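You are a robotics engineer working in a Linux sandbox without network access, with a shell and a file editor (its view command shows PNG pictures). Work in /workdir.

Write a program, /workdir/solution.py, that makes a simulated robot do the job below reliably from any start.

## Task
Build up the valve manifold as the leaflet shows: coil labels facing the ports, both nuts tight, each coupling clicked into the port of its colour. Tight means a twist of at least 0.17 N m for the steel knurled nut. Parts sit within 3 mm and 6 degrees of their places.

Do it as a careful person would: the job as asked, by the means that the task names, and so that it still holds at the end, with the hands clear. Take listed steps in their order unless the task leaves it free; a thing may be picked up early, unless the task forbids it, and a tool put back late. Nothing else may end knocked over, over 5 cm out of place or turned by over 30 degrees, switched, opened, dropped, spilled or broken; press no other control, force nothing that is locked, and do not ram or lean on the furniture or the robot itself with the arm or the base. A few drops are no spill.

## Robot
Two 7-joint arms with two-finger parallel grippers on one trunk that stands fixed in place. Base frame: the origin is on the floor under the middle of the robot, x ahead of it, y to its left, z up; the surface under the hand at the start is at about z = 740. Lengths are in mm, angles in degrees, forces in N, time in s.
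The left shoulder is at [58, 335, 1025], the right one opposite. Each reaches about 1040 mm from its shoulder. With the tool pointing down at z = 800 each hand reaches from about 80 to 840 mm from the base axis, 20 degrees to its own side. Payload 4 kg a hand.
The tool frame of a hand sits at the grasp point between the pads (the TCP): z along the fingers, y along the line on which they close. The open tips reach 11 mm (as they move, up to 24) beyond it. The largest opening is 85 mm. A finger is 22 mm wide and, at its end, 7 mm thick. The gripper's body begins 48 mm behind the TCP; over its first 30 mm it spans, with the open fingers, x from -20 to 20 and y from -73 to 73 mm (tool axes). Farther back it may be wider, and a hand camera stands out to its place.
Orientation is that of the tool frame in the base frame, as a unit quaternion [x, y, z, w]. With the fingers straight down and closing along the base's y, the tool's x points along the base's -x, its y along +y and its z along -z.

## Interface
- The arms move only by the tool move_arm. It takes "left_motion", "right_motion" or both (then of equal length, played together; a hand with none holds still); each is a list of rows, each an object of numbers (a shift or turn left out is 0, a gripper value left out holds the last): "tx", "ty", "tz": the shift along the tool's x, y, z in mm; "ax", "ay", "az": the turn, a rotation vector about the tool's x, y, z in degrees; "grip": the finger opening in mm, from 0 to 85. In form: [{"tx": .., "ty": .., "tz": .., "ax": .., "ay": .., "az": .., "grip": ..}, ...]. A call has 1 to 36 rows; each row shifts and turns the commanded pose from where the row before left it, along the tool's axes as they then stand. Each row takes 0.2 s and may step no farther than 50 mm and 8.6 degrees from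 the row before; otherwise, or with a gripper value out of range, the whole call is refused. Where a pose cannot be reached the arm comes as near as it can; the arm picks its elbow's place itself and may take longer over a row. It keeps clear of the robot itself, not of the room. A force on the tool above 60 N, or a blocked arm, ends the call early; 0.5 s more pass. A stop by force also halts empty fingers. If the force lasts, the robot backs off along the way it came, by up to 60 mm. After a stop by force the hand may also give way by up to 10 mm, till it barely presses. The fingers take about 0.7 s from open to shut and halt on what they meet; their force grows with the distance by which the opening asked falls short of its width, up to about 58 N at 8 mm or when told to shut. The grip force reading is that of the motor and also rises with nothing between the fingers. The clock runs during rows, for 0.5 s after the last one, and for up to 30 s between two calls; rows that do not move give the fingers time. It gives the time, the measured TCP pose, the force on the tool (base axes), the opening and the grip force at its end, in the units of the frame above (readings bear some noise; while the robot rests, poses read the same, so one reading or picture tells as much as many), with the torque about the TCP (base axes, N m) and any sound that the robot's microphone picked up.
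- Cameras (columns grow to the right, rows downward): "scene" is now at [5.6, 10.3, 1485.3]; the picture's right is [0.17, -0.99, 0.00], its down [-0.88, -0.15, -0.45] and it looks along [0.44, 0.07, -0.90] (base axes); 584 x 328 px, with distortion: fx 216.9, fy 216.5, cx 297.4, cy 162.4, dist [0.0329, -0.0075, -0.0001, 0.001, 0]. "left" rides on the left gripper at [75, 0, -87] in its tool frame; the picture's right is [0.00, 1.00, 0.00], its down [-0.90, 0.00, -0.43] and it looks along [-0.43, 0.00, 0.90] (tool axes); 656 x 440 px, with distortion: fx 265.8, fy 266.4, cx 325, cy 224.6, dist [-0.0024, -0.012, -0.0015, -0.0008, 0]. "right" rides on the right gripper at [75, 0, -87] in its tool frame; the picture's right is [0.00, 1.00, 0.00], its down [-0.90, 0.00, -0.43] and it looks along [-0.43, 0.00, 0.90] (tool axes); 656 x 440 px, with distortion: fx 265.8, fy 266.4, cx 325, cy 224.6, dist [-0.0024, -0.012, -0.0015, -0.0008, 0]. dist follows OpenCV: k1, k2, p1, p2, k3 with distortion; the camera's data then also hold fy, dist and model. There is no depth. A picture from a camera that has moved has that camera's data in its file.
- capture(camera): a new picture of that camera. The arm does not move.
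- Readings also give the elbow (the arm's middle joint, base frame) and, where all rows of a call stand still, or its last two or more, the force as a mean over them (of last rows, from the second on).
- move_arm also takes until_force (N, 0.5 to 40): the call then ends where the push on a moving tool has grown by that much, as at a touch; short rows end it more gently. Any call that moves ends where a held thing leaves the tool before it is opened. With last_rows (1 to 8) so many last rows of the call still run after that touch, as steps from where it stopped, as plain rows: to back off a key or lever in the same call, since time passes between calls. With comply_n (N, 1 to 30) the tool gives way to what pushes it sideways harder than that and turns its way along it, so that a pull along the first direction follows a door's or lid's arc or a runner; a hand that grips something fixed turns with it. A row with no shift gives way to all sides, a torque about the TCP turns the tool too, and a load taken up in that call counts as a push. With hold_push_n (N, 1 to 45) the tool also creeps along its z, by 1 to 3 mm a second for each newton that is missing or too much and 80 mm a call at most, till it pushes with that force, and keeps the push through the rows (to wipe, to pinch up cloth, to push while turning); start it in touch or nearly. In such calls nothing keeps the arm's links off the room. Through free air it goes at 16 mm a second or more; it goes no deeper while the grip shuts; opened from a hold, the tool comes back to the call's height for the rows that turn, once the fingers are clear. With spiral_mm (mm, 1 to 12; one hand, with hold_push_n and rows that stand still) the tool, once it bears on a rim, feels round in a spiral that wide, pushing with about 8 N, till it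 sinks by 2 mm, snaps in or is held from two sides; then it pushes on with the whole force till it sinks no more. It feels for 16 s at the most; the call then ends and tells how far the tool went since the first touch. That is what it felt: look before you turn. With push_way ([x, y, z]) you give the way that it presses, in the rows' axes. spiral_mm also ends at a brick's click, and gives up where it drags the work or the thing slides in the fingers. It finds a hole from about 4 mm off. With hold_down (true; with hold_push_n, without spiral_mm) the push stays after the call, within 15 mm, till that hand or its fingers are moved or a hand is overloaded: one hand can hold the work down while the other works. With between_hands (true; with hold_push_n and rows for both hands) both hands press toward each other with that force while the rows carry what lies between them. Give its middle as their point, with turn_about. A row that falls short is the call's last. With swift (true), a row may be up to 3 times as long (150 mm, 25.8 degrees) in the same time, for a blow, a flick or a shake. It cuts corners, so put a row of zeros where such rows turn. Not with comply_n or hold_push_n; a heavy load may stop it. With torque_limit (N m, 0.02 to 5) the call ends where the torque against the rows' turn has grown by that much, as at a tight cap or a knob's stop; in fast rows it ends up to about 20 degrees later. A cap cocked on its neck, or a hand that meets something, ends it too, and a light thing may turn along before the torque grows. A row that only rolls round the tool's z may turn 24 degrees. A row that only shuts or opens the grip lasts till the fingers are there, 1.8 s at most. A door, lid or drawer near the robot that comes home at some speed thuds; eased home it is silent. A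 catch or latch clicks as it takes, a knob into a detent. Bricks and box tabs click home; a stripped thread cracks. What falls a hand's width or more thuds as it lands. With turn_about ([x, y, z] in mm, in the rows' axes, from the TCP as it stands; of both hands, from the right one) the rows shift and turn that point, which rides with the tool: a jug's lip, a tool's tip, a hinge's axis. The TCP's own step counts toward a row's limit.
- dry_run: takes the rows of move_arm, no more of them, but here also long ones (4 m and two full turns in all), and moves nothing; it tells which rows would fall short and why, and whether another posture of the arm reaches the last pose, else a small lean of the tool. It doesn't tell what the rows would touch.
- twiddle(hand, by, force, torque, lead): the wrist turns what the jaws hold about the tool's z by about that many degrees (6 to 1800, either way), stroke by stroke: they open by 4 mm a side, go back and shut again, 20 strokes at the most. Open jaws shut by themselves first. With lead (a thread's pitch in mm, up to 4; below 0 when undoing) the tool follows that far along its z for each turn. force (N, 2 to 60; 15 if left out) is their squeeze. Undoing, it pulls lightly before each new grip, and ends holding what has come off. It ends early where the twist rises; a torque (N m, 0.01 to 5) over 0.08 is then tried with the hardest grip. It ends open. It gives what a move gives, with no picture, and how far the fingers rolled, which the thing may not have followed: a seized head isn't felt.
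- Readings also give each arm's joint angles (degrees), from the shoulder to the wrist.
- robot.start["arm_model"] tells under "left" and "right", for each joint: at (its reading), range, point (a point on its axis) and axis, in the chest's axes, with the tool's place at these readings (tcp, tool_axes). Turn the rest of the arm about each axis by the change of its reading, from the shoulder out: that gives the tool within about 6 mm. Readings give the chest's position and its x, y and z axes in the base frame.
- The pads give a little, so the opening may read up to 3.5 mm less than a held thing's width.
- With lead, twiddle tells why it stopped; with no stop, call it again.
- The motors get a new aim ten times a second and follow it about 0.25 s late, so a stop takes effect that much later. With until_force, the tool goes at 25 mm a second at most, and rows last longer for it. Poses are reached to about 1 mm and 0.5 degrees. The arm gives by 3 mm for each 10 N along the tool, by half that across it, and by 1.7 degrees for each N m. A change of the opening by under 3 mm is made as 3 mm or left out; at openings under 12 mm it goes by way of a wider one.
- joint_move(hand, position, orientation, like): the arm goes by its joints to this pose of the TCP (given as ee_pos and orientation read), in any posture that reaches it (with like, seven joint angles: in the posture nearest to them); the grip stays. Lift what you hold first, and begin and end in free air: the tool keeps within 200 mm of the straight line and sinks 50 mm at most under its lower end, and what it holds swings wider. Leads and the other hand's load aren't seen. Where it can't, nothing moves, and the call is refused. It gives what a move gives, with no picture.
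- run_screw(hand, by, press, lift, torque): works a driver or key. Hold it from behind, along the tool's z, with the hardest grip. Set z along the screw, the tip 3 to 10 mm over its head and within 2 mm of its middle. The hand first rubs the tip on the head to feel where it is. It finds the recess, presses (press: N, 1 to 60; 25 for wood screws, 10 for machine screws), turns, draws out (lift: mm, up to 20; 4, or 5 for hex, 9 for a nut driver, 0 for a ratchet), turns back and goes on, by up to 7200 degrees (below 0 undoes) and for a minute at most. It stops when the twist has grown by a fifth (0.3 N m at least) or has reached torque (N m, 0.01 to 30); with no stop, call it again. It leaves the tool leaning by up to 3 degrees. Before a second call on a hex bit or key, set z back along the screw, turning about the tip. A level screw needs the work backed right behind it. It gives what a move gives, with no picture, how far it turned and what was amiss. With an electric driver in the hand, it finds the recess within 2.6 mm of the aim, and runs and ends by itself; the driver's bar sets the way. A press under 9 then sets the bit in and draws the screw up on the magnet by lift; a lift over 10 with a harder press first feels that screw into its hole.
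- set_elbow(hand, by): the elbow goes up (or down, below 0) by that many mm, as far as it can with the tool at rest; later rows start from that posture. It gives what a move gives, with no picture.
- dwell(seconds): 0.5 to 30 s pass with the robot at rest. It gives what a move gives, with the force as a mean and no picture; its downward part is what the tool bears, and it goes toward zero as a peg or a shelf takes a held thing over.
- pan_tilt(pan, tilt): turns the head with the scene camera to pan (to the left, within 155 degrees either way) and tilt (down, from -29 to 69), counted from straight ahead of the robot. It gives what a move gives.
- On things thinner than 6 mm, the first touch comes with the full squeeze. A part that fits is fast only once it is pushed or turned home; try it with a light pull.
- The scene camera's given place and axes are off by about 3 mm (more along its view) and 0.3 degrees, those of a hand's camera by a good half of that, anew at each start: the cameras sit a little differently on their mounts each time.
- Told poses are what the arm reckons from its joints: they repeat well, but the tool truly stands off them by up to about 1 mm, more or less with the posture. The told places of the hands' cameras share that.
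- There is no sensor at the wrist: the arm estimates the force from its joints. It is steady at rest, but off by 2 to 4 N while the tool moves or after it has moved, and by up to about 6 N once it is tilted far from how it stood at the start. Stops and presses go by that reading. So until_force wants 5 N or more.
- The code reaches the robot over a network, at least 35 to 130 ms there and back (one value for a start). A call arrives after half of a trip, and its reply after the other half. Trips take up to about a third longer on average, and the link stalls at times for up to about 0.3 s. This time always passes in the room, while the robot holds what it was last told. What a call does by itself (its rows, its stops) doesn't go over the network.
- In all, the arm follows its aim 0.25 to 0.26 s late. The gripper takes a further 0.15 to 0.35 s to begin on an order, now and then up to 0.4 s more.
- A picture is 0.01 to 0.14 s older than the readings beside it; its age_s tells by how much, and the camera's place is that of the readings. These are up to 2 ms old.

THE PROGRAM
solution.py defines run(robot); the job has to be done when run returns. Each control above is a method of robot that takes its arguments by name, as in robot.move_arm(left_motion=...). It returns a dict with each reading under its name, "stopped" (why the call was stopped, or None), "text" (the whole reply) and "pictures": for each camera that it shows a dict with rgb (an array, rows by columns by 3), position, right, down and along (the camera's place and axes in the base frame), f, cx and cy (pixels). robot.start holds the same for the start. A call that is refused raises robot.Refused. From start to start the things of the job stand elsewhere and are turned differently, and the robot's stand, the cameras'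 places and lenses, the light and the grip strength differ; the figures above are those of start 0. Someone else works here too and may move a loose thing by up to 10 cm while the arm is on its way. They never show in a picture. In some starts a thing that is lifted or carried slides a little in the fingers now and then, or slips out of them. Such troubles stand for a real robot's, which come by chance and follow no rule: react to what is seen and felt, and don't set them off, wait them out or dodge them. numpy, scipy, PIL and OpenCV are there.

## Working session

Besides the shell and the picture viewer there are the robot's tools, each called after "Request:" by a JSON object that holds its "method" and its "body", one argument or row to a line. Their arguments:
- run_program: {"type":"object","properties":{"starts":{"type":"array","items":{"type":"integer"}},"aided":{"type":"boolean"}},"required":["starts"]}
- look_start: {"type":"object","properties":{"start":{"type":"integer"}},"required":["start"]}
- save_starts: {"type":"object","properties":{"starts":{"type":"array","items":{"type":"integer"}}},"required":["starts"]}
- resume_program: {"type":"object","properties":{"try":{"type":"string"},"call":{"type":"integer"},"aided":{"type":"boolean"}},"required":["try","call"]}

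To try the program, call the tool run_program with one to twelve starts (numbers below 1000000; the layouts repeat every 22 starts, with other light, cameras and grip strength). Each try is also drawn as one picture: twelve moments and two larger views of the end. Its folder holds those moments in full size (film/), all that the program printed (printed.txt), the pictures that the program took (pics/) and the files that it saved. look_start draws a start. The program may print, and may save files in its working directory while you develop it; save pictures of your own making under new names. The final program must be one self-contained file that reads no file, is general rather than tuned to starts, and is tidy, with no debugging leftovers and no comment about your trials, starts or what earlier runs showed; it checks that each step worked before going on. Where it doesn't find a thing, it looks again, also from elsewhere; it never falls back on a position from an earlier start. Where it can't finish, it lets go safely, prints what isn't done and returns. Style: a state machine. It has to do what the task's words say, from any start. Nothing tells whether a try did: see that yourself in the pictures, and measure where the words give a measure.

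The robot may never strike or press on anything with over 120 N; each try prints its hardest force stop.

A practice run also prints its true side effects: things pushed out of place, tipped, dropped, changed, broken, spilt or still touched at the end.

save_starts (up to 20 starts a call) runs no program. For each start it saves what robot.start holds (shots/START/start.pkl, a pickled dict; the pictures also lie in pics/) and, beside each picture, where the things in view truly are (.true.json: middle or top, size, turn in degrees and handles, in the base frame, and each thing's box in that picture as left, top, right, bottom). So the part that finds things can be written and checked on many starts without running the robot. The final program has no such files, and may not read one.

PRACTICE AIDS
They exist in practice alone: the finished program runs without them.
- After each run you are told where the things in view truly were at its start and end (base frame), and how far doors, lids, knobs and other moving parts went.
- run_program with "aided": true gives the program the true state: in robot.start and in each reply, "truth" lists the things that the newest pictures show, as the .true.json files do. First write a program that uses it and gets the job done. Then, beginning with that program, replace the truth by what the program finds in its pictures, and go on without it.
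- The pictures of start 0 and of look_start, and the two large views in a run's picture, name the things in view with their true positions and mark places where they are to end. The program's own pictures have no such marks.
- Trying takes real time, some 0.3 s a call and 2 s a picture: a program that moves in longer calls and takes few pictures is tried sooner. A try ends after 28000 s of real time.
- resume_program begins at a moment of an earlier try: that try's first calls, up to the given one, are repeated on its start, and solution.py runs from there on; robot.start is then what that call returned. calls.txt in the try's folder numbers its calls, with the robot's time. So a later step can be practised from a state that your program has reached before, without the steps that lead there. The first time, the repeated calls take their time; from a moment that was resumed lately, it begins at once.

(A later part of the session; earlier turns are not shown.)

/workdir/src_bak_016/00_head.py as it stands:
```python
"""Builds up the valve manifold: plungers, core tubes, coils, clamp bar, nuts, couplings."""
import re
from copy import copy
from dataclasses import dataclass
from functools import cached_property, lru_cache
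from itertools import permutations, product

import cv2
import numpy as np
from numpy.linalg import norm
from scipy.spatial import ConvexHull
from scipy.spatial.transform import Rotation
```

```bash
cd /workdir && wc -l src/*.py && cat src/00_head.py src/10_geometry.py src/20_gripper.py src/30_parts.py
```

```text
   14 src/00_head.py
  205 src/10_geometry.py
   53 src/20_gripper.py
  137 src/30_parts.py
  217 src/40_vision.py
  221 src/45_bench.py
  250 src/50_arm.py
  142 src/55_travel.py
  222 src/60_plan.py
  414 src/70_job.py
 1875 total
"""Builds up the valve manifold: plungers, core tubes, coils, clamp bar, nuts, couplings."""
import re
from contextlib import suppress
from copy import copy
from dataclasses import dataclass
from functools import cached_property, lru_cache
from itertools import permutations, product

import cv2
import numpy as np
from numpy.linalg import norm
from scipy.spatial import ConvexHull
from scipy.spatial.transform import Rotation

# ---------------------------------------------------------------- geometry
# Poses are 4 x 4 matrices; lengths are in mm, angles in degrees.

X, Y, Z = np.eye(3)


def shift(x=0.0, y=0.0, z=0.0):
    pose = np.eye(4)
    pose[:3, 3] = x, y, z
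    return pose


def turn(rotvec):
    pose = np.eye(4)
    pose[:3, :3] = cv2.Rodrigues(np.radians(np.asarray(rotvec, float)))[0]
    return pose


def twist(step):
    """The pose of a shift (first three numbers) and a rotation vector (last three)."""
    return shift(*step[:3]) @ turn(step[3:])


def rotvec(pose):
    return Rotation.from_matrix(pose[:3, :3]).as_rotvec(degrees=True)


def inverse(pose):
    back = np.eye(4)
    back[:3, :3] = pose[:3, :3].T
    back[:3, 3] = -pose[:3, 3] @ pose[:3, :3]
    return back


def apply(pose, points):
    return np.asarray(points) @ pose[:3, :3].T + pose[:3, 3]


def unit(vectors):
    return vectors / (norm(vectors, axis=-1, keepdims=True) + 1e-12)


def angle(a, b):
    return np.degrees(np.arccos(np.clip(unit(a) @ unit(b), -1, 1)))


def heading(vector):
    return np.degrees(np.arctan2(vector[1], vector[0]))


def wrap(degrees):
    return (degrees + 180) % 360 - 180


def gap(a, b):
    """The distance and the angle between two poses."""
    return norm(a[:3, 3] - b[:3, 3]), norm(rotvec(inverse(a) @ b))


def grid(*axes):
    return np.stack(np.meshgrid(*axes, indexing="ij"), -1).reshape(-1, len(axes)).astype(float)


def between(a, b, spacing):
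    """Evenly spread points strictly between a and b."""
    count = max(1, int(round(norm(np.subtract(b, a)) / spacing)))
    return np.add(a, np.outer((np.arange(count) + 0.5) / count, np.subtract(b, a)))


class Shape:
    """A rigid thing: convex pieces for collision and occlusion, and the lines that a camera sees of it."""

    def __init__(self, spacing=2.0):
        self.spacing = spacing
        self.corners = []                     # per piece
        self.planes = np.zeros((0, 4))        # outward, piece after piece
        self.first_plane = []
        self.skin = np.zeros((0, 3))          # points along the edges of the pieces
        self.lines = np.zeros((0, 4, 3))      # point, tangent and the normals of the two faces that meet there
        self.barrels = np.zeros((0, 4))       # point on an axis along z, radius

    def prism(self, low, high):
        """Adds the convex piece between two polygons with matching corners."""
        low, high = np.asarray(low, float), np.asarray(high, float)
        self.corners.append(np.vstack([low, high]))
        self.first_plane.append(len(self.planes))
        self.planes = np.vstack([self.planes, np.unique(ConvexHull(self.corners[-1]).equations.round(5), axis=0)])
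        sides = [*zip(low, high), *zip(low, np.roll(low, 1, 0)), *zip(high, np.roll(high, 1, 0))]
        self.skin = np.vstack([self.skin, low, high] + [between(a, b, 2 * self.spacing) for a, b in sides
                                                        if norm(a - b) > 2 * self.spacing])
        self.middle = (self.skin.min(0) + self.skin.max(0)) / 2
        self.extent = self.skin.max(0) - self.middle
        self.reach = norm(self.skin - self.middle, axis=1).max()
        return self

    def block(self, xs, ys, zs):
        ring = [(xs[0], ys[0]), (xs[1], ys[0]), (xs[1], ys[1]), (xs[0], ys[1])]
        return self.prism(*[[(x, y, z) for x, y in ring] for z in zs])

    def outline(self, radius, at, half):
        """Points and outward normals round a rectangle with rounded corners; half is its straight part."""
        count = 4 * max(2, int(round(np.pi * radius / 2 / self.spacing)))
        turns = (np.arange(count) + 0.5) * 2 * np.pi / count
        normals = np.stack([np.cos(turns), np.sin(turns), 0 * turns], 1)
        points = radius * normals + np.sign(normals) * (*half, 0)
        for out, along in ((X, Y), (-X, Y), (Y, X), (-Y, X)):
            length = along[:2] @ half
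            if length:
                side = between(-length * along, length * along, self.spacing) + out * (abs(out[:2] @ half) + radius)
                points, normals = np.vstack([points, side]), np.vstack([normals, np.tile(out, (len(side), 1))])
        return points + (*at, 0), normals

    def add_lines(self, points, tangents, one_face, other_face):
        self.lines = np.vstack([self.lines, np.stack(np.broadcast_arrays(points, tangents, one_face, other_face), 1)])

    def circle(self, radius, z, at=(0, 0), facing=1):
        """Adds a hole's rim or a printed ring on a face that looks up (1) or down (-1)."""
        points, normals = self.outline(radius, at, (0, 0))
        self.add_lines(points + z * Z, np.cross(Z, normals), facing * Z, facing * Z)
        return self

    def post(self, radius, zs, at=(0, 0), half=(0, 0), bevel=0.0, rims=(-1, 1)):
        """Adds a cylinder along z or, with half, a box with rounded upright edges."""
        turns = (np.arange(12) + 0.5) * np.pi / 6
        ways = np.stack([np.cos(turns), np.sin(turns), 0 * turns], 1)
        ring = radius * ways + np.sign(ways) * (*half, 0) + (*at, 0)
        self.prism(ring + zs[0] * Z, ring + zs[1] * Z)
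        points, normals = self.outline(radius - bevel, at, half)
        for facing in rims:
            self.add_lines(points + (zs[facing > 0] - facing * bevel) * Z, np.cross(Z, normals), facing * Z, normals)
        for axis in np.unique(grid([-1, 1], [-1, 1]) * half + at, axis=0):
            along = between((*axis, zs[0] + 2 * bevel), (*axis, zs[1] - 2 * bevel), self.spacing)
            self.barrels = np.vstack([self.barrels, np.c_[along, np.full(len(along), radius)]])
        return self

    def distance(self, points):
        """How far the points lie outside the shape (a little less near its corners)."""
        heights = points @ self.planes[:, :3].T + self.planes[:, 3]
        return np.maximum.reduceat(heights, self.first_plane, axis=1).min(1)

    def hides(self, points, eye, grow):
        """Which points the shape, grown by so many mm, hides from the eye."""
        start = self.planes[:, :3] @ eye + self.planes[:, 3] - grow
        rate = (points - eye) @ self.planes[:, :3].T + 1e-9
        hit = -start / rate
        enter = np.maximum.reduceat(np.where(rate < 0, hit, 0), self.first_plane, axis=1)
        leave = np.minimum.reduceat(np.where(rate > 0, hit, 1), self.first_plane, axis=1)
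        return (enter < leave).any(1)

    def contour(self, eye):
        """The points and tangents of the lines seen from the eye."""
        points, tangents, one_face, other_face = self.lines.transpose(1, 0, 2)
        front = np.maximum(((eye - points) * one_face).sum(1), ((eye - points) * other_face).sum(1)) > 0
        axis, radius = self.barrels[:, :3], self.barrels[:, 3:]
        toward = (eye - axis) * (1, 1, 0)
        near = radius / (norm(toward, axis=1, keepdims=True) + 1e-9)
        side = np.cross(Z, unit(toward)) * radius * np.sqrt(np.maximum(0, 1 - near ** 2))
        middle, outside = axis + unit(toward) * radius * near, near[:, 0] < 1
        points = np.vstack([points[front], (middle + side)[outside], (middle - side)[outside]])
        tangents = np.vstack([tangents[front], np.tile(Z, (2 * outside.sum(), 1))])
        shown = ~self.hides(points, eye, -0.5)
        return points[shown], tangents[shown]


class Body:
    """A shape at a pose."""

    def __init__(self, shape, pose):
        self.shape, self.pose = shape, pose

    @property
    def middle(self):
        return apply(self.pose, self.shape.middle)

    @property
    def lowest(self):
        return (self.shape.skin @ self.pose[2, :3]).min() + self.pose[2, 3]

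    def distance(self, points):
        return self.shape.distance(apply(inverse(self.pose), points))

    def hides(self, points, eye, grow=1.0):
        rays, off = points - eye, self.middle - eye
        close = (rays @ off) ** 2 > (off @ off - (self.shape.reach + grow) ** 2) * np.einsum("ij,ij->i", rays, rays)
        if close.any():
            back = inverse(self.pose)
            close[close] = self.shape.hides(apply(back, points[close]), apply(back, eye), grow)
        return close

    def overlaps(self, other):
        return min(self.clearance([other], 0), other.distance(self.middle[None])[0]) < -2.5

    def clearance(self, others, enough=15.0):
        """The distance to the nearest of the other bodies, up to enough."""
        least = enough
        for other in others:
            if norm(other.middle - self.middle) < self.shape.reach + other.shape.reach + least:
                for a, b in ((self, other), (other, self)):
                    points = apply(inverse(b.pose) @ a.pose, a.shape.skin)
                    points = points[(np.abs(points - b.shape.middle) < b.shape.extent + least).all(1)]
                    if len(points):
                        least = min(least, b.shape.distance(points).min())
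        return least


# ---------------------------------------------------------------- the gripper

DOWN = turn(180 * Y)                                                  # fingers straight down
MOUNT = shift(75, 0, -87.3) @ turn(-25.5 * Y) @ turn(90 * Z)          # a hand's camera, as drawn
PAD_HALF_WIDTH = 11.0
OPEN = 85.0


def tip_reach(opening):
    """How far the finger tips stand beyond the TCP; their links swing them forward as they shut."""
    return 10.6 + np.sqrt(57.5 ** 2 - (opening / 2 - 5.5) ** 2) - 44.0


@lru_cache(maxsize=None)
def gripper_shape(opening):
    tip, inner = tip_reach(opening), opening / 2
    shape = Shape(spacing=2.5)
    for side in (-1, 1):
        for width, profile in (
                (PAD_HALF_WIDTH, [(inner, tip), (inner + 7, tip), (inner + 7, tip - 37), (inner, tip - 37)]),
                (10, [(inner + 7, tip - 6), (inner + 11.5, tip - 6), (inner + 14, tip - 37), (inner + 7, tip - 37)]),
                (20, [(inner, tip - 36), (inner + 14, tip - 35), (inner + 31, tip - 42), (67, tip - 85), (67, -96),
                      (4, -96)])):
            shape.prism(*[[(x, side * y, z) for y, z in profile] for x in (-width, width)])
    shape.spacing = 5.0
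    shape.block((-20, 20), (-30, 30), (-96, -48)).post(41, (-310, -92), rims=())
    shape.block((-54, -30), (-19, 19), (-120, -77)).block((58, 104), (-16, 16), (-125, -77))
    return shape.block((38, 93), (-50, 50), (-160, -130))


@lru_cache(maxsize=None)
def finger_shape(opening):
    """The part of the gripper that hides things from its own camera."""
    shape = Shape(spacing=5.0)
    for corners in gripper_shape(opening).corners[:7]:
        shape.prism(*np.split(corners, 2))
    return shape


def pad_shape(opening):
    """The two pads, with the edges that the hand's camera sees."""
    tip, inner = tip_reach(opening), opening / 2
    shape = Shape()
    for side in (-1, 1):
        shape.block((-PAD_HALF_WIDTH, PAD_HALF_WIDTH), (side * inner, side * (inner + 6.5)), (tip - 37.4, tip - 2.5))
        for edge in (((-11, 0, -7), (-11, 0, -36)), ((11, 6.5, -5), (11, 6.5, -36)), ((-5, 0, 0), (5, 0, 0)),
                     ((-11, 0.8, -37.3), (-11, 2.6, -37.3)), ((11, 2, -37.4), (11, 5.5, -37.4)),
                     ((10.2, 1, -2.5), (10.2, 5.5, -2.5))):
            a, b = np.add(edge, (0, inner, tip)) * (1, side, 1)
            shape.add_lines(np.linspace(a, b, 6), unit(b - a), X, X)
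    return shape


# ---------------------------------------------------------------- the things on the bench
# A part's frame has its origin in the middle of its foot and z up, as the part is fitted.
# The manifold's frame has its origin on top of the block, in the middle seat, and x from the ports to the seats.

BLOCK_HEIGHT = 30.0
STATIONS = (54.0, 0.0, -54.0)       # y of the seats and ports
PORT_X = -44.0
STUDS = (98.0, -98.0)
THREAD_PITCH = 1.0
PORT_COLOURS = ("green", "red", "blue")
ROUND = tuple(range(0, 360, 15))
UPRIGHT = 0 * Y


@dataclass(eq=False)
class Kind:
    name: str
    shape: Shape
    colour: str
    count: int
    spins: tuple                    # turns about z that leave it the same
    tumbles: tuple = (UPRIGHT,)     # rotation vectors of the ways it can rest, the usual one first
    widths: tuple = ()              # (axis, width) across which it can be gripped
    grip_heights: tuple = ()        # where it is gripped, the best place first
    grip_span: tuple = ()           # the heights between which the pads can bear on it
    grip_offsets: tuple = (0,)      # along x
    skews: tuple = ()               # sideways leans of the hand with which it can still be fetched from afar
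    ends: tuple = ()                # (height, width) of thin ends by which it can be fetched out of a tight spot
    finger_floor: float = 0.0       # the fingers stay above this height of the upright part
    lead_in: float = 0.0            # how far above its place it first meets the assembly
    plainness: float = 1.0          # how well its outline shows; polished steel mirrors the bench
    marks: tuple = ()               # (colour, points) that tell which way round it is

    @cached_property
    def rests(self):
        """Its poses at rest on the plane z = 0, over the origin."""
        poses = [turn(tumble) @ shift(z=-self.shape.middle[2]) for tumble in self.tumbles]
        return [shift(z=-apply(pose, self.shape.skin)[:, 2].min()) @ pose for pose in poses]

    def period(self, pose):
        """The least turn about the vertical that leaves it the same in this pose."""
        return 360 // len(self.spins) if abs(pose[2, 2]) > 0.9 else 360


def block_shape():
    shape = Shape(2.5).post(3, (-BLOCK_HEIGHT, 0), at=(-22, 0), half=(43, 112), rims=(1,))
    for y in STATIONS:
        shape.circle(11.85, 0, (PORT_X, y)).circle(6.6, 0, (PORT_X, y)).circle(12.4, 0, (0, y))
    return shape.block((-53, 9), (-141, 141), (-BLOCK_HEIGHT, -25)).block((-29, -15), (-135, 135), (-25, -20))


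def coil_shape():
    shape = Shape().post(4.4, (0, 36), half=(11.6, 13.6), bevel=0.3).circle(7.75, 36).circle(7.75, 0, facing=-1)
    return shape.post(1, (8, 28), at=(0, 19), half=(9, 2)).block((-8, 8), (22, 31), (15, 21))


def bar_shape():
    shape = Shape(2.5).post(5, (0, 12), half=(105, 8), bevel=0.3)
    for x in STATIONS:
        shape.circle(8.6, 12, (x, 0))
    for x in STUDS:
        shape.circle(4.1, 12, (x, 0))
    return shape


def leaflet_shape():
    """The leaflet on its stand, from the middle of its lower edge; it leans back along x."""
    shape = Shape(6.0).prism(*[[(0, y, 0), (148, y, 264), (195, y, 0)] for y in (-210, 210)])
    slope = unit(np.array([148, 0, 262]))
    for inset in (0, 8):            # the sheet's edge and the printed frame
        corners = [2 * Z + (150 + up * (150 - inset)) * slope + side * (210 - inset) * Y
                   for up, side in ((-1, -1), (-1, 1), (1, 1), (1, -1))]
        for a, b in zip(corners, np.roll(corners, 1, 0)):
            shape.add_lines(between(a, b, 6.0), unit(b - a), Z - 2 * X, Z - 2 * X)
    return shape


def plunger_shape():
    return Shape(1.5).post(4, (0, 2.5), rims=()).post(4.9, (2.5, 36), bevel=0.4, rims=(-1,)).circle(4.1, 36)


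def tube_shape():
    return Shape().post(10.9, (0, 5), bevel=0.3).post(7.3, (5, 50), bevel=0.6, rims=(1,))


def nut_shape():
    return Shape().post(7, (0, 5.5), rims=(-1,)).post(11.7, (5.5, 17), bevel=0.3).circle(3, 17).circle(3, 0, facing=-1)


def coupling_shape():
    shape = Shape(1.5).post(4, (0.5, 12), bevel=0.4, rims=(-1,)).post(8, (12, 33.3), bevel=0.3)
    return shape.post(2.8, (33.3, 38.7), rims=()).post(3.4, (38.7, 41.7), rims=(-1,)).post(2.8, (41.7, 44.8), rims=(1,))


BLOCK = block_shape()
STUD = Shape(2.5).post(5.4, (0, 34.5)).post(3, (34.5, 58), bevel=0.3, rims=(1,))
LEAFLET = leaflet_shape()
HOLDER_POCKETS = grid((-48, 0, 48), (-22, 22), (5,))

HOLDER = Kind("parts holder", Shape(3.0).post(6, (0, 18), half=(66, 34), bevel=0.3), "slate", 1, (0, 180))
PLUNGER = Kind("plunger", plunger_shape(), "steel", 3, ROUND, tumbles=(UPRIGHT, 90 * Y),
               widths=((Y, 10), (Z, 36)), grip_heights=(20,), grip_span=(3, 35), finger_floor=16, lead_in=14,
               plainness=0.6, marks=(("black", grid([0], (-1.5, 0, 1.5), [1])),))
TUBE = Kind("core tube", tube_shape(), "brass", 3, ROUND, tumbles=(UPRIGHT, 94.6 * Y, 180 * Y),
            widths=((Y, 14.7),), grip_heights=(31, 35), grip_span=(6, 49), finger_floor=23, lead_in=27)
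COIL = Kind("coil", coil_shape(), "black", 3, (0,), tumbles=(UPRIGHT, 90 * X, 90 * Y),
            widths=((X, 32), (Z, 36)), grip_heights=(18, 26, 32), grip_span=(0, 36), finger_floor=22, lead_in=45,
            skews=(8, 15, 22), marks=(("brass", grid((-6, 0, 6), (25, 28), [18])),))
BAR = Kind("clamp bar", bar_shape(), "red", 1, (0, 180), tumbles=(UPRIGHT, 90 * X),
           widths=((Y, 26),), grip_heights=(6, 10, 14), grip_span=(0, 12), finger_floor=2, lead_in=22,
           grip_offsets=(0, -20, 20, -40, 40), skews=(6, 12))
NUT = Kind("nut", nut_shape(), "steel", 2, ROUND, tumbles=(UPRIGHT, 180 * Y, 90 * Y),
           widths=((Y, 23.2),), grip_heights=(10, 13, 15, 7, 4), grip_span=(5.5, 17), finger_floor=2.5, lead_in=4)
COUPLINGS = [Kind(f"{colour} coupling", coupling_shape(), colour, 1, ROUND, tumbles=(90 * Y,),
                  widths=((Y, 16), (Z, 45)), grip_heights=(20, 24), grip_span=(12, 33), finger_floor=13, lead_in=3.5,
                  ends=((-1, 8), (46, 7))) for colour in PORT_COLOURS]
KINDS = (HOLDER, BAR, COIL, TUBE, *COUPLINGS, NUT, PLUNGER)         # the plainest to see first


class Thing(Body):
    def __init__(self, kind, pose):
        super().__init__(kind.shape, pose)
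        self.kind = kind
        self.match = 0.0            # how well it agreed with the pictures
        self.fitted = False
        self.evidence = 0.0         # for its lying this way round rather than end for end
        self.sure = kind.spins is not ROUND or (kind is not NUT and pose[2, 2] > 0.9)

    def end_for_end(self):
        axis = X if abs(self.pose[2, 2]) > 0.9 else Z
        return Thing(self.kind, shift(*self.middle) @ turn(180 * axis) @ shift(*-self.middle) @ self.pose)

    def play(self, sideways, upward, spin):
        """Its freedom while it rests on something."""
        return Play([self], shift(*self.middle), (sideways, sideways, upward, 0, 0, spin * (self.kind.period(self.pose) > 20)))
```

```bash
cd /workdir && cat src/70_job.py
```

```text
# ---------------------------------------------------------------- the job

SURVEY_XS, SURVEY_YS = (380, 510, 640), (-570, -400, -230, -60, 110, 280)
OVERTRAVEL = 8.0                    # a part is sent this far past its place, so that it is sure to land
TAPS = sorted(grid(np.arange(-3, 4) * 1.8, (-1.5, 0, 1.5), [0]), key=lambda tap: norm(tap * (1, 1.9, 0)))[:17]
ENOUGH_EVIDENCE = 0.2
NUT_TORQUE = 0.3                    # N m; tight is 0.17
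CLICK_FORCE = 45.0                  # N, the most that a push fit needs
MOST_HITCHES = 10                   # in one task


def ring(radius, count):
    return radius * np.array([apply(turn(k * 360 / count * Z), X) for k in range(count)])


def square(point, half):
    return point[:2] - half, point[:2] + half


@dataclass(eq=False)
class Slot:
    """A part's place on the manifold."""
    kind: Kind
    seat: np.ndarray
    stand_off: float = 0.0          # how far above the seat the part is set on, to be screwed or pushed home
    proud: float = 0.0              # how far above the seat it stands now
    thing: Thing = None

    @property
    def place(self):
        return shift(z=self.proud if self.thing else self.stand_off) @ self.seat


@dataclass(eq=False)
class Task:
    verb: str
    slot: Slot
    first_state: object
    hitches: int = 0
    done: bool = False


class Job:
    """The state machine: each state is a method that returns the next state."""

    def __init__(self, robot):
        link = Link(robot)
        self.arms = [Arm(link, "left"), Arm(link, "right")]
        self.bench = Bench()
        self.pilot = Pilot(self.arms, self.bench)
        self.planner = Planner(self.arms, self.bench)
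        self.tasks = [Task("find the manifold", None, self.survey)]
        self.slots = []
        self.gone = []              # things that are no longer where they were
        self.transfer = None
        self.reach = None           # where a hand last went down among the parts
        self.load = None            # the part in the hand, in the tool's frame

    @property
    def task(self):
        return next((task for task in self.tasks if not task.done), None)

    @property
    def slot(self):
        return self.task.slot

    def run(self):
        state = self.resume
        while state:
            try:
                state = state()
            except Hitch as hitch:
                print(f"Hitch: {hitch}")
                self.task.hitches += 1
                state = self.recover if self.task.hitches < 1.5 * MOST_HITCHES else self.finish

    def resume(self):
        if not self.task or self.task.hitches > MOST_HITCHES:
            return self.finish
        return self.search if self.gone else self.task.first_state

    def next_task(self):
        self.task.done, self.planner.failures = True, []
        return self.resume

    # -- finding things

    def survey(self):
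        bench, views = self.bench, []
        for offset in ((0, 0, 0), (-60, -80, 0)):
            views += self.pilot.look_over(grid(SURVEY_XS, SURVEY_YS, [bench.height]) + offset)
            for arm in self.arms:
                arm.camera.pose = MOUNT
                calibrate(arm.camera, [view for view in views if view.camera is arm.camera][:6], arm.opening)
            bench.find_manifold(views)
            if bench.manifold:
                break
        else:
            raise Hitch("the manifold is not to be seen")
        bench.find_leaflet(views)
        self.pilot.mark_lanes()
        views += self.pilot.look_over(grid([bench.area[1][0] - 110], SURVEY_YS, [bench.height]))
        self.sift(views, bench.area, tidy=True)
        self.list_tasks()
        return self.next_task

    def list_tasks(self):
        """The leaflet's steps, in its order."""
        block = self.bench.manifold[0].pose
        stack = [Slot(kind, block @ shift(0, y, z) @ turn(-90 * Z))
                 for kind, z in ((PLUNGER, -14), (TUBE, -5), (COIL, 0)) for y in STATIONS]
        stack.append(Slot(BAR, block @ shift(z=36) @ turn(90 * Z)))
        first, second = (Slot(NUT, block @ shift(0, y, 48), stand_off=6.2) for y in STUDS)
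        couplings = [Slot(kind, block @ shift(PORT_X, self.bench.ports[kind.colour], -11.5), stand_off=8) for kind in COUPLINGS]
        self.slots = [*stack, first, second, *couplings]
        self.tasks += [Task("fit", slot, self.choose) for slot in stack]
        self.tasks += [Task("fit", first, self.choose), Task("run down", first, self.run_down), Task("fit", second, self.choose)]
        self.tasks += [Task("tighten", slot, self.tighten) for slot in (second, first, second)]
        for slot in couplings:
            self.tasks += [Task("fit", slot, self.choose), Task("click in", slot, self.press)]
        self.tasks.append(Task("check the assembly", None, self.inspect))

    def sift(self, views, area, tidy=False):
        """Seeks the missing things in the views, and looks closer at those in doubt."""
        for thing in self.bench.seek(views, area, GOOD_MATCH, tidy):
            if thing.kind in self.bench.missing() and self.bench.has_room_for(thing):
                self.bench.seek(self.pilot.look_round(thing, 190), square(thing.middle, 130), FAIR_MATCH, tidy)

    def lose(self, thing):
        """Notes that a thing is no longer where it was."""
        self.bench.things = [other for other in self.bench.things if other is not thing]
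        self.gone.append(thing)

    def search(self):
        """Looks for what is missing: round where it was last, then all over the bench."""
        bench = self.bench
        while self.gone:
            last = np.r_[self.gone.pop().middle[:2], bench.height]
            if bench.missing():
                self.sift(self.pilot.look_over(last + ring(80, 5)), square(last, 200))
        if bench.missing():
            (near, right), (far, left) = bench.area
            points = grid(np.linspace(near + 90, far - 90, 5), np.linspace(right + 70, left - 70, 7), [bench.height])
            self.sift(self.pilot.look_over(points + ring(40, 5)[self.task.hitches % 5], 230), bench.area)
        return self.resume

    # -- moving a part

    def choose(self):
        kind = self.slot.kind
        self.transfer = self.planner.next_transfer(kind, self.slot.place)
        if not self.transfer:
            raise Hitch(f"no {kind.name} is found within reach")
        return self.approach if self.transfer.thing.sure else self.identify

    def identify(self):
        """Finds out from close by which end of a part is which."""
        thing = self.transfer.thing
        for distance in (150, 165, 180):
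            self.bench.orient(thing, self.pilot.look_round(thing, distance))
            self.expect(thing)
            if thing.evidence > ENOUGH_EVIDENCE:
                break
        thing.sure = True
        return self.choose

    @property
    def least_match(self):
        """Under this a thing counts as gone; it sinks with each hitch, in case the thing only shows badly."""
        return POOR_MATCH * 0.85 ** self.task.hitches

    def expect(self, thing):
        if thing.match < self.least_match * thing.kind.plainness:
            self.lose(thing)
            raise Hitch(f"the {thing.kind.name} is not where it was")

    def look_about(self):
        """Takes a picture, and checks that the things near the hand are where they were."""
        view = self.reach.arm.look(self.load)
        for thing in self.bench.review(view, self.reach.tool[:3, 3], self.least_match):
            self.lose(thing)
        return view

    def hover(self, reach):
        self.pilot.travel(reach.arm, reach.tool, HOVER, self.load, None if self.load else reach.opening)
        self.reach = reach
        return self.look_about()

    def approach(self):
        thing, pick = self.transfer.thing, self.transfer.pick
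        arm, hold = pick.arm, inverse(thing.pose) @ pick.tool
        views = [self.hover(pick)]
        if self.gone:
            raise Hitch(f"the {self.gone[0].kind.name} is not where it was")
        for height in (25, 0):
            self.bench.pinpoint(thing, views)
            self.expect(thing)
            if self.planner.room(thing.pose @ hold, pick.opening - FINGER_PLAY, self.bench.obstacles(but=thing)).min() < 0:
                raise Hitch(f"there is no room for the fingers at the {thing.kind.name}")
            if arm.lower(shift(z=height) @ thing.pose @ hold, step=5) > 2.5:
                raise Hitch(f"the fingers met something over the {thing.kind.name}")
            views.append(arm.look())
        self.bench.pinpoint(thing, views)
        if thing.kind.plainness == 1:
            self.expect(thing)
        pick.tool = thing.pose @ hold
        return self.grasp

    def grasp(self):
        thing, pick = self.transfer.thing, self.transfer.pick
        self.bench.things.remove(thing)
        self.load = Body(thing.shape, inverse(pick.grasp.hold))
        pick.arm.grip(0)
        if not self.holds_part():
            raise Hitch(f"the fingers missed the {thing.kind.name}")
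        miss = inverse(pick.arm.pose) @ pick.tool           # the pads take up what there is of it across them
        self.load.pose = twist((miss[0, 3], 0, miss[2, 3], 0, rotvec(miss)[1], 0)) @ self.load.pose
        pick.arm.lift(HOVER)
        return self.carry

    def holds_part(self):
        pick = self.transfer.pick
        return abs(pick.arm.opening - pick.grasp.width) < (14 if pick.grasp.skewed else 2.5)

    def carry(self):
        put, kind = self.transfer.put, self.transfer.thing.kind
        view = self.hover(put)
        if not self.holds_part():
            raise Hitch(f"the {kind.name} has slipped out")
        if not self.transfer.home:
            return self.put_down
        if kind.lead_in < 10 and has_slid(view):            # so short a way in can't be felt without knowing the grasp
            raise Hitch(f"the {kind.name} has slid in the fingers")
        put.tool = self.bench.as_seen(put.tool @ inverse(put.grasp.hold), view) @ put.grasp.hold
        return self.insert

    def descend(self, height):
        """Brings the part in the hand to just over that height above its goal; returns the tool's pose at the goal."""
        put = self.transfer.put
        goal = put.tool @ inverse(self.load.pose @ put.grasp.hold)
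        for spare in (10, 5):
            put.arm.move(shift(z=height + spare) @ goal, step=12)
        return goal

    def put_down(self):
        thing, put = self.transfer.thing, self.transfer.put
        put.arm.lower(shift(z=-OVERTRAVEL) @ self.descend(0), step=2)
        self.let_go(put.tool @ inverse(put.grasp.hold))
        self.look_about()
        return self.resume

    def insert(self):
        """Lowers the part into its place; where it lands on a rim, it is tried again a little to one side."""
        thing, arm, slot = self.transfer.thing, self.transfer.put.arm, self.slot
        goal = self.descend(thing.kind.lead_in)
        for tap in apply(turn((heading(goal[:3, 1]) - 90) * Z), TAPS):
            short = arm.lower(shift(*tap - OVERTRAVEL * Z) @ goal, step=2) - OVERTRAVEL
            if short < 2 - OVERTRAVEL and slot.stand_off:
                thing.sure, thing.evidence = False, -ENOUGH_EVIDENCE
                raise Hitch(f"the {thing.kind.name} goes in too far, as if it were upside down")
            if short < min(5.5, thing.kind.lead_in / 2):
                slot.thing, slot.proud, thing.fitted = thing, slot.stand_off, True
                self.let_go(slot.place)
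                return self.verify
            arm.lift(arm.pose[2, 3] - arm.aim[2, 3] + 5)
        raise Hitch(f"the {thing.kind.name} does not go into its place")

    def let_go(self, pose):
        """Eases the push, opens the fingers and rises, leaving the part at that pose."""
        thing, put = self.transfer.thing, self.transfer.put
        put.arm.follow([shift(z=put.arm.pose[2, 3] - put.arm.aim[2, 3]) @ put.arm.aim])
        put.arm.grip(put.opening)
        thing.pose, self.load = pose, None
        self.bench.things.append(thing)
        put.arm.lift(HOVER)

    def sits(self, slot, views, **ranges):
        """Whether the views show the slot's part in its place; and the part as they show it."""
        place = self.bench.as_seen(slot.place, views[0]) if views else slot.place
        part = self.bench.on_axis(slot.thing, place, views, **ranges)
        off = inverse(place) @ part.pose
        part.pose = slot.place @ off
        return part.match > FAIR_MATCH and abs(off[2, 3]) < 2.8 and abs(rotvec(off)[2]) < 4.5, part

    def verify(self):
        return self.next_task if self.sits(self.slot, [self.reach.arm.look()])[0] else self.examine

    def examine(self):
        """Looks from all sides at a part that may not be in its place. If it isn't, the work on it is done again."""
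        slot, thing = self.slot, self.slot.thing
        sits, part = self.sits(slot, self.pilot.look_round(thing), rises=range(-8, 20, 2), spins=range(-30, 31, 6))
        if sits:
            return self.next_task
        if part.match > FAIR_MATCH and self.task.first_state != self.choose:
            slot.proud, thing.pose = max(0, part.pose[2, 3] - slot.seat[2, 3]), part.pose
            raise Hitch(f"the {thing.kind.name} stands {slot.proud:.1f} mm over its seat")
        slot.thing, thing.fitted, thing.pose = None, False, part.pose
        for task in self.tasks:
            task.done &= task.slot is not slot
        if part.match <= FAIR_MATCH:
            self.lose(thing)
        raise Hitch(f"the {thing.kind.name} does not sit in its place")

    # -- fastening

    def come_down_on(self, grasp):
        """Brings the open fingers round the part in the slot, from straight above; returns the arm."""
        slot = self.slot
        reach = cheapest(self.planner.reaches([grasp], slot.kind, slot.place, self.bench.obstacles(but=slot.thing)))
        if not reach:
            raise Hitch(f"the {slot.kind.name} can't be reached from above")
        goal = self.bench.as_seen(slot.place, self.hover(reach)) @ inverse(slot.place) @ reach.tool
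        reach.arm.move(shift(z=22) @ goal, step=12)
        if reach.arm.lower(goal, step=4) > 4:
            raise Hitch(f"the fingers met something over the {slot.kind.name}")
        return reach.arm

    def turn_nut(self, arm, way):
        """Turns the nut down by about that many mm; tells whether it got tight."""
        for _ in range(6):
            rolled, tight = arm.twiddle(min(900, way / THREAD_PITCH * 360), NUT_TORQUE)
            way -= rolled / 360 * THREAD_PITCH
            self.slot.proud = 0 if tight else max(0, self.slot.proud - rolled / 360 * THREAD_PITCH)
            if tight or way < 0.2:
                break
        self.slot.thing.pose = self.slot.place
        arm.lift(HOVER)
        return tight

    def run_down(self):
        """Leaves the nut a little short of the bar, which would tip if one nut were tight before the other is on."""
        self.turn_nut(self.come_down_on(NUT_GRASP), max(0.1, self.slot.proud - 0.7))
        return self.verify

    def tighten(self):
        if not self.turn_nut(self.come_down_on(NUT_GRASP), self.slot.proud + 3):
            raise Hitch("the nut does not get tight")
        return self.verify

    def press(self):
        """The finger tips, shut on the barb, push on the coupling's shoulder till it clicks."""
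        arm = self.come_down_on(BARB_GRASP)
        arm.grip(0)
        start = arm.aim
        clicked = arm.push(CLICK_FORCE + 6)
        arm.follow([start] * 3)
        arm.grip(self.reach.opening)
        arm.lift(HOVER)
        if not clicked:
            raise Hitch(f"the {self.slot.kind.name} did not click")
        self.slot.proud, self.slot.thing.pose = 0, self.slot.seat
        return self.verify

    # -- ending

    def inspect(self):
        views = self.pilot.look_over([apply(self.bench.manifold[0].pose, (PORT_X, y, 20)) for y in (110, 35, -35, -110)], 200)
        for slot in self.slots:
            if slot.kind not in (PLUNGER, TUBE) and not self.sits(slot, views)[0]:
                print(f"A {slot.kind.name} does not seem to sit in its place.")
        return self.next_task

    def back_off(self):
        """Raises any hand that is down among the parts."""
        for arm in self.arms:
            if not self.pilot.is_clear(arm, [arm.pose], self.load, margin=15):
                arm.lift(HOVER)

    def recover(self):
        """Gets the hands free and clear. A part still held is put down; one that fell is looked for."""
        transfer = self.transfer
        if transfer:
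            self.planner.failures.append((transfer.pick.arm, transfer.pick.grasp))
        if self.load and self.holds_part():
            self.back_off()
            aside = self.planner.set_aside(transfer.thing, [transfer.pick]) if transfer.home or transfer.put is transfer.pick else None
            self.transfer = aside or Transfer(0, transfer.thing, transfer.pick, transfer.pick, False)
            return self.carry
        if self.load:
            thing, arm = transfer.thing, transfer.pick.arm
            thing.pose, self.load = arm.pose @ self.load.pose, None
            arm.grip(transfer.pick.grasp.width + FINGER_PLAY)
            if transfer.home and norm((thing.pose - self.slot.place)[:2, 3]) < 12:
                self.slot.thing, self.slot.proud, thing.fitted = thing, self.slot.stand_off, True
                thing.pose = self.slot.place
                self.bench.things.append(thing)
                self.back_off()
                return self.examine
            self.lose(thing)
        elif self.reach and self.reach.arm.opening < self.reach.opening - 5:
            self.reach.arm.grip(self.reach.opening)
        self.back_off()
        return self.search if self.slots and self.task.hitches <= MOST_HITCHES else self.resume

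    def finish(self):
        """Lets go of what is still held, takes the hands away and tells how far the job got."""
        with suppress(Hitch):
            if self.load:
                arm = self.transfer.pick.arm
                arm.lower(shift(z=self.bench.height - arm.aim[2, 3]) @ arm.aim, step=4)
                self.let_go(arm.pose @ self.load.pose)
        for arm in self.arms:
            with suppress(Hitch):
                self.back_off()
                self.pilot.park(arm)
        for task in self.tasks:
            if not task.done:
                print(f"Not done: {task.verb} {task.slot.kind.name if task.slot else ''}")
        if not self.task:
            print("The manifold is built up.")


def run(robot):
    Job(robot).run()
```

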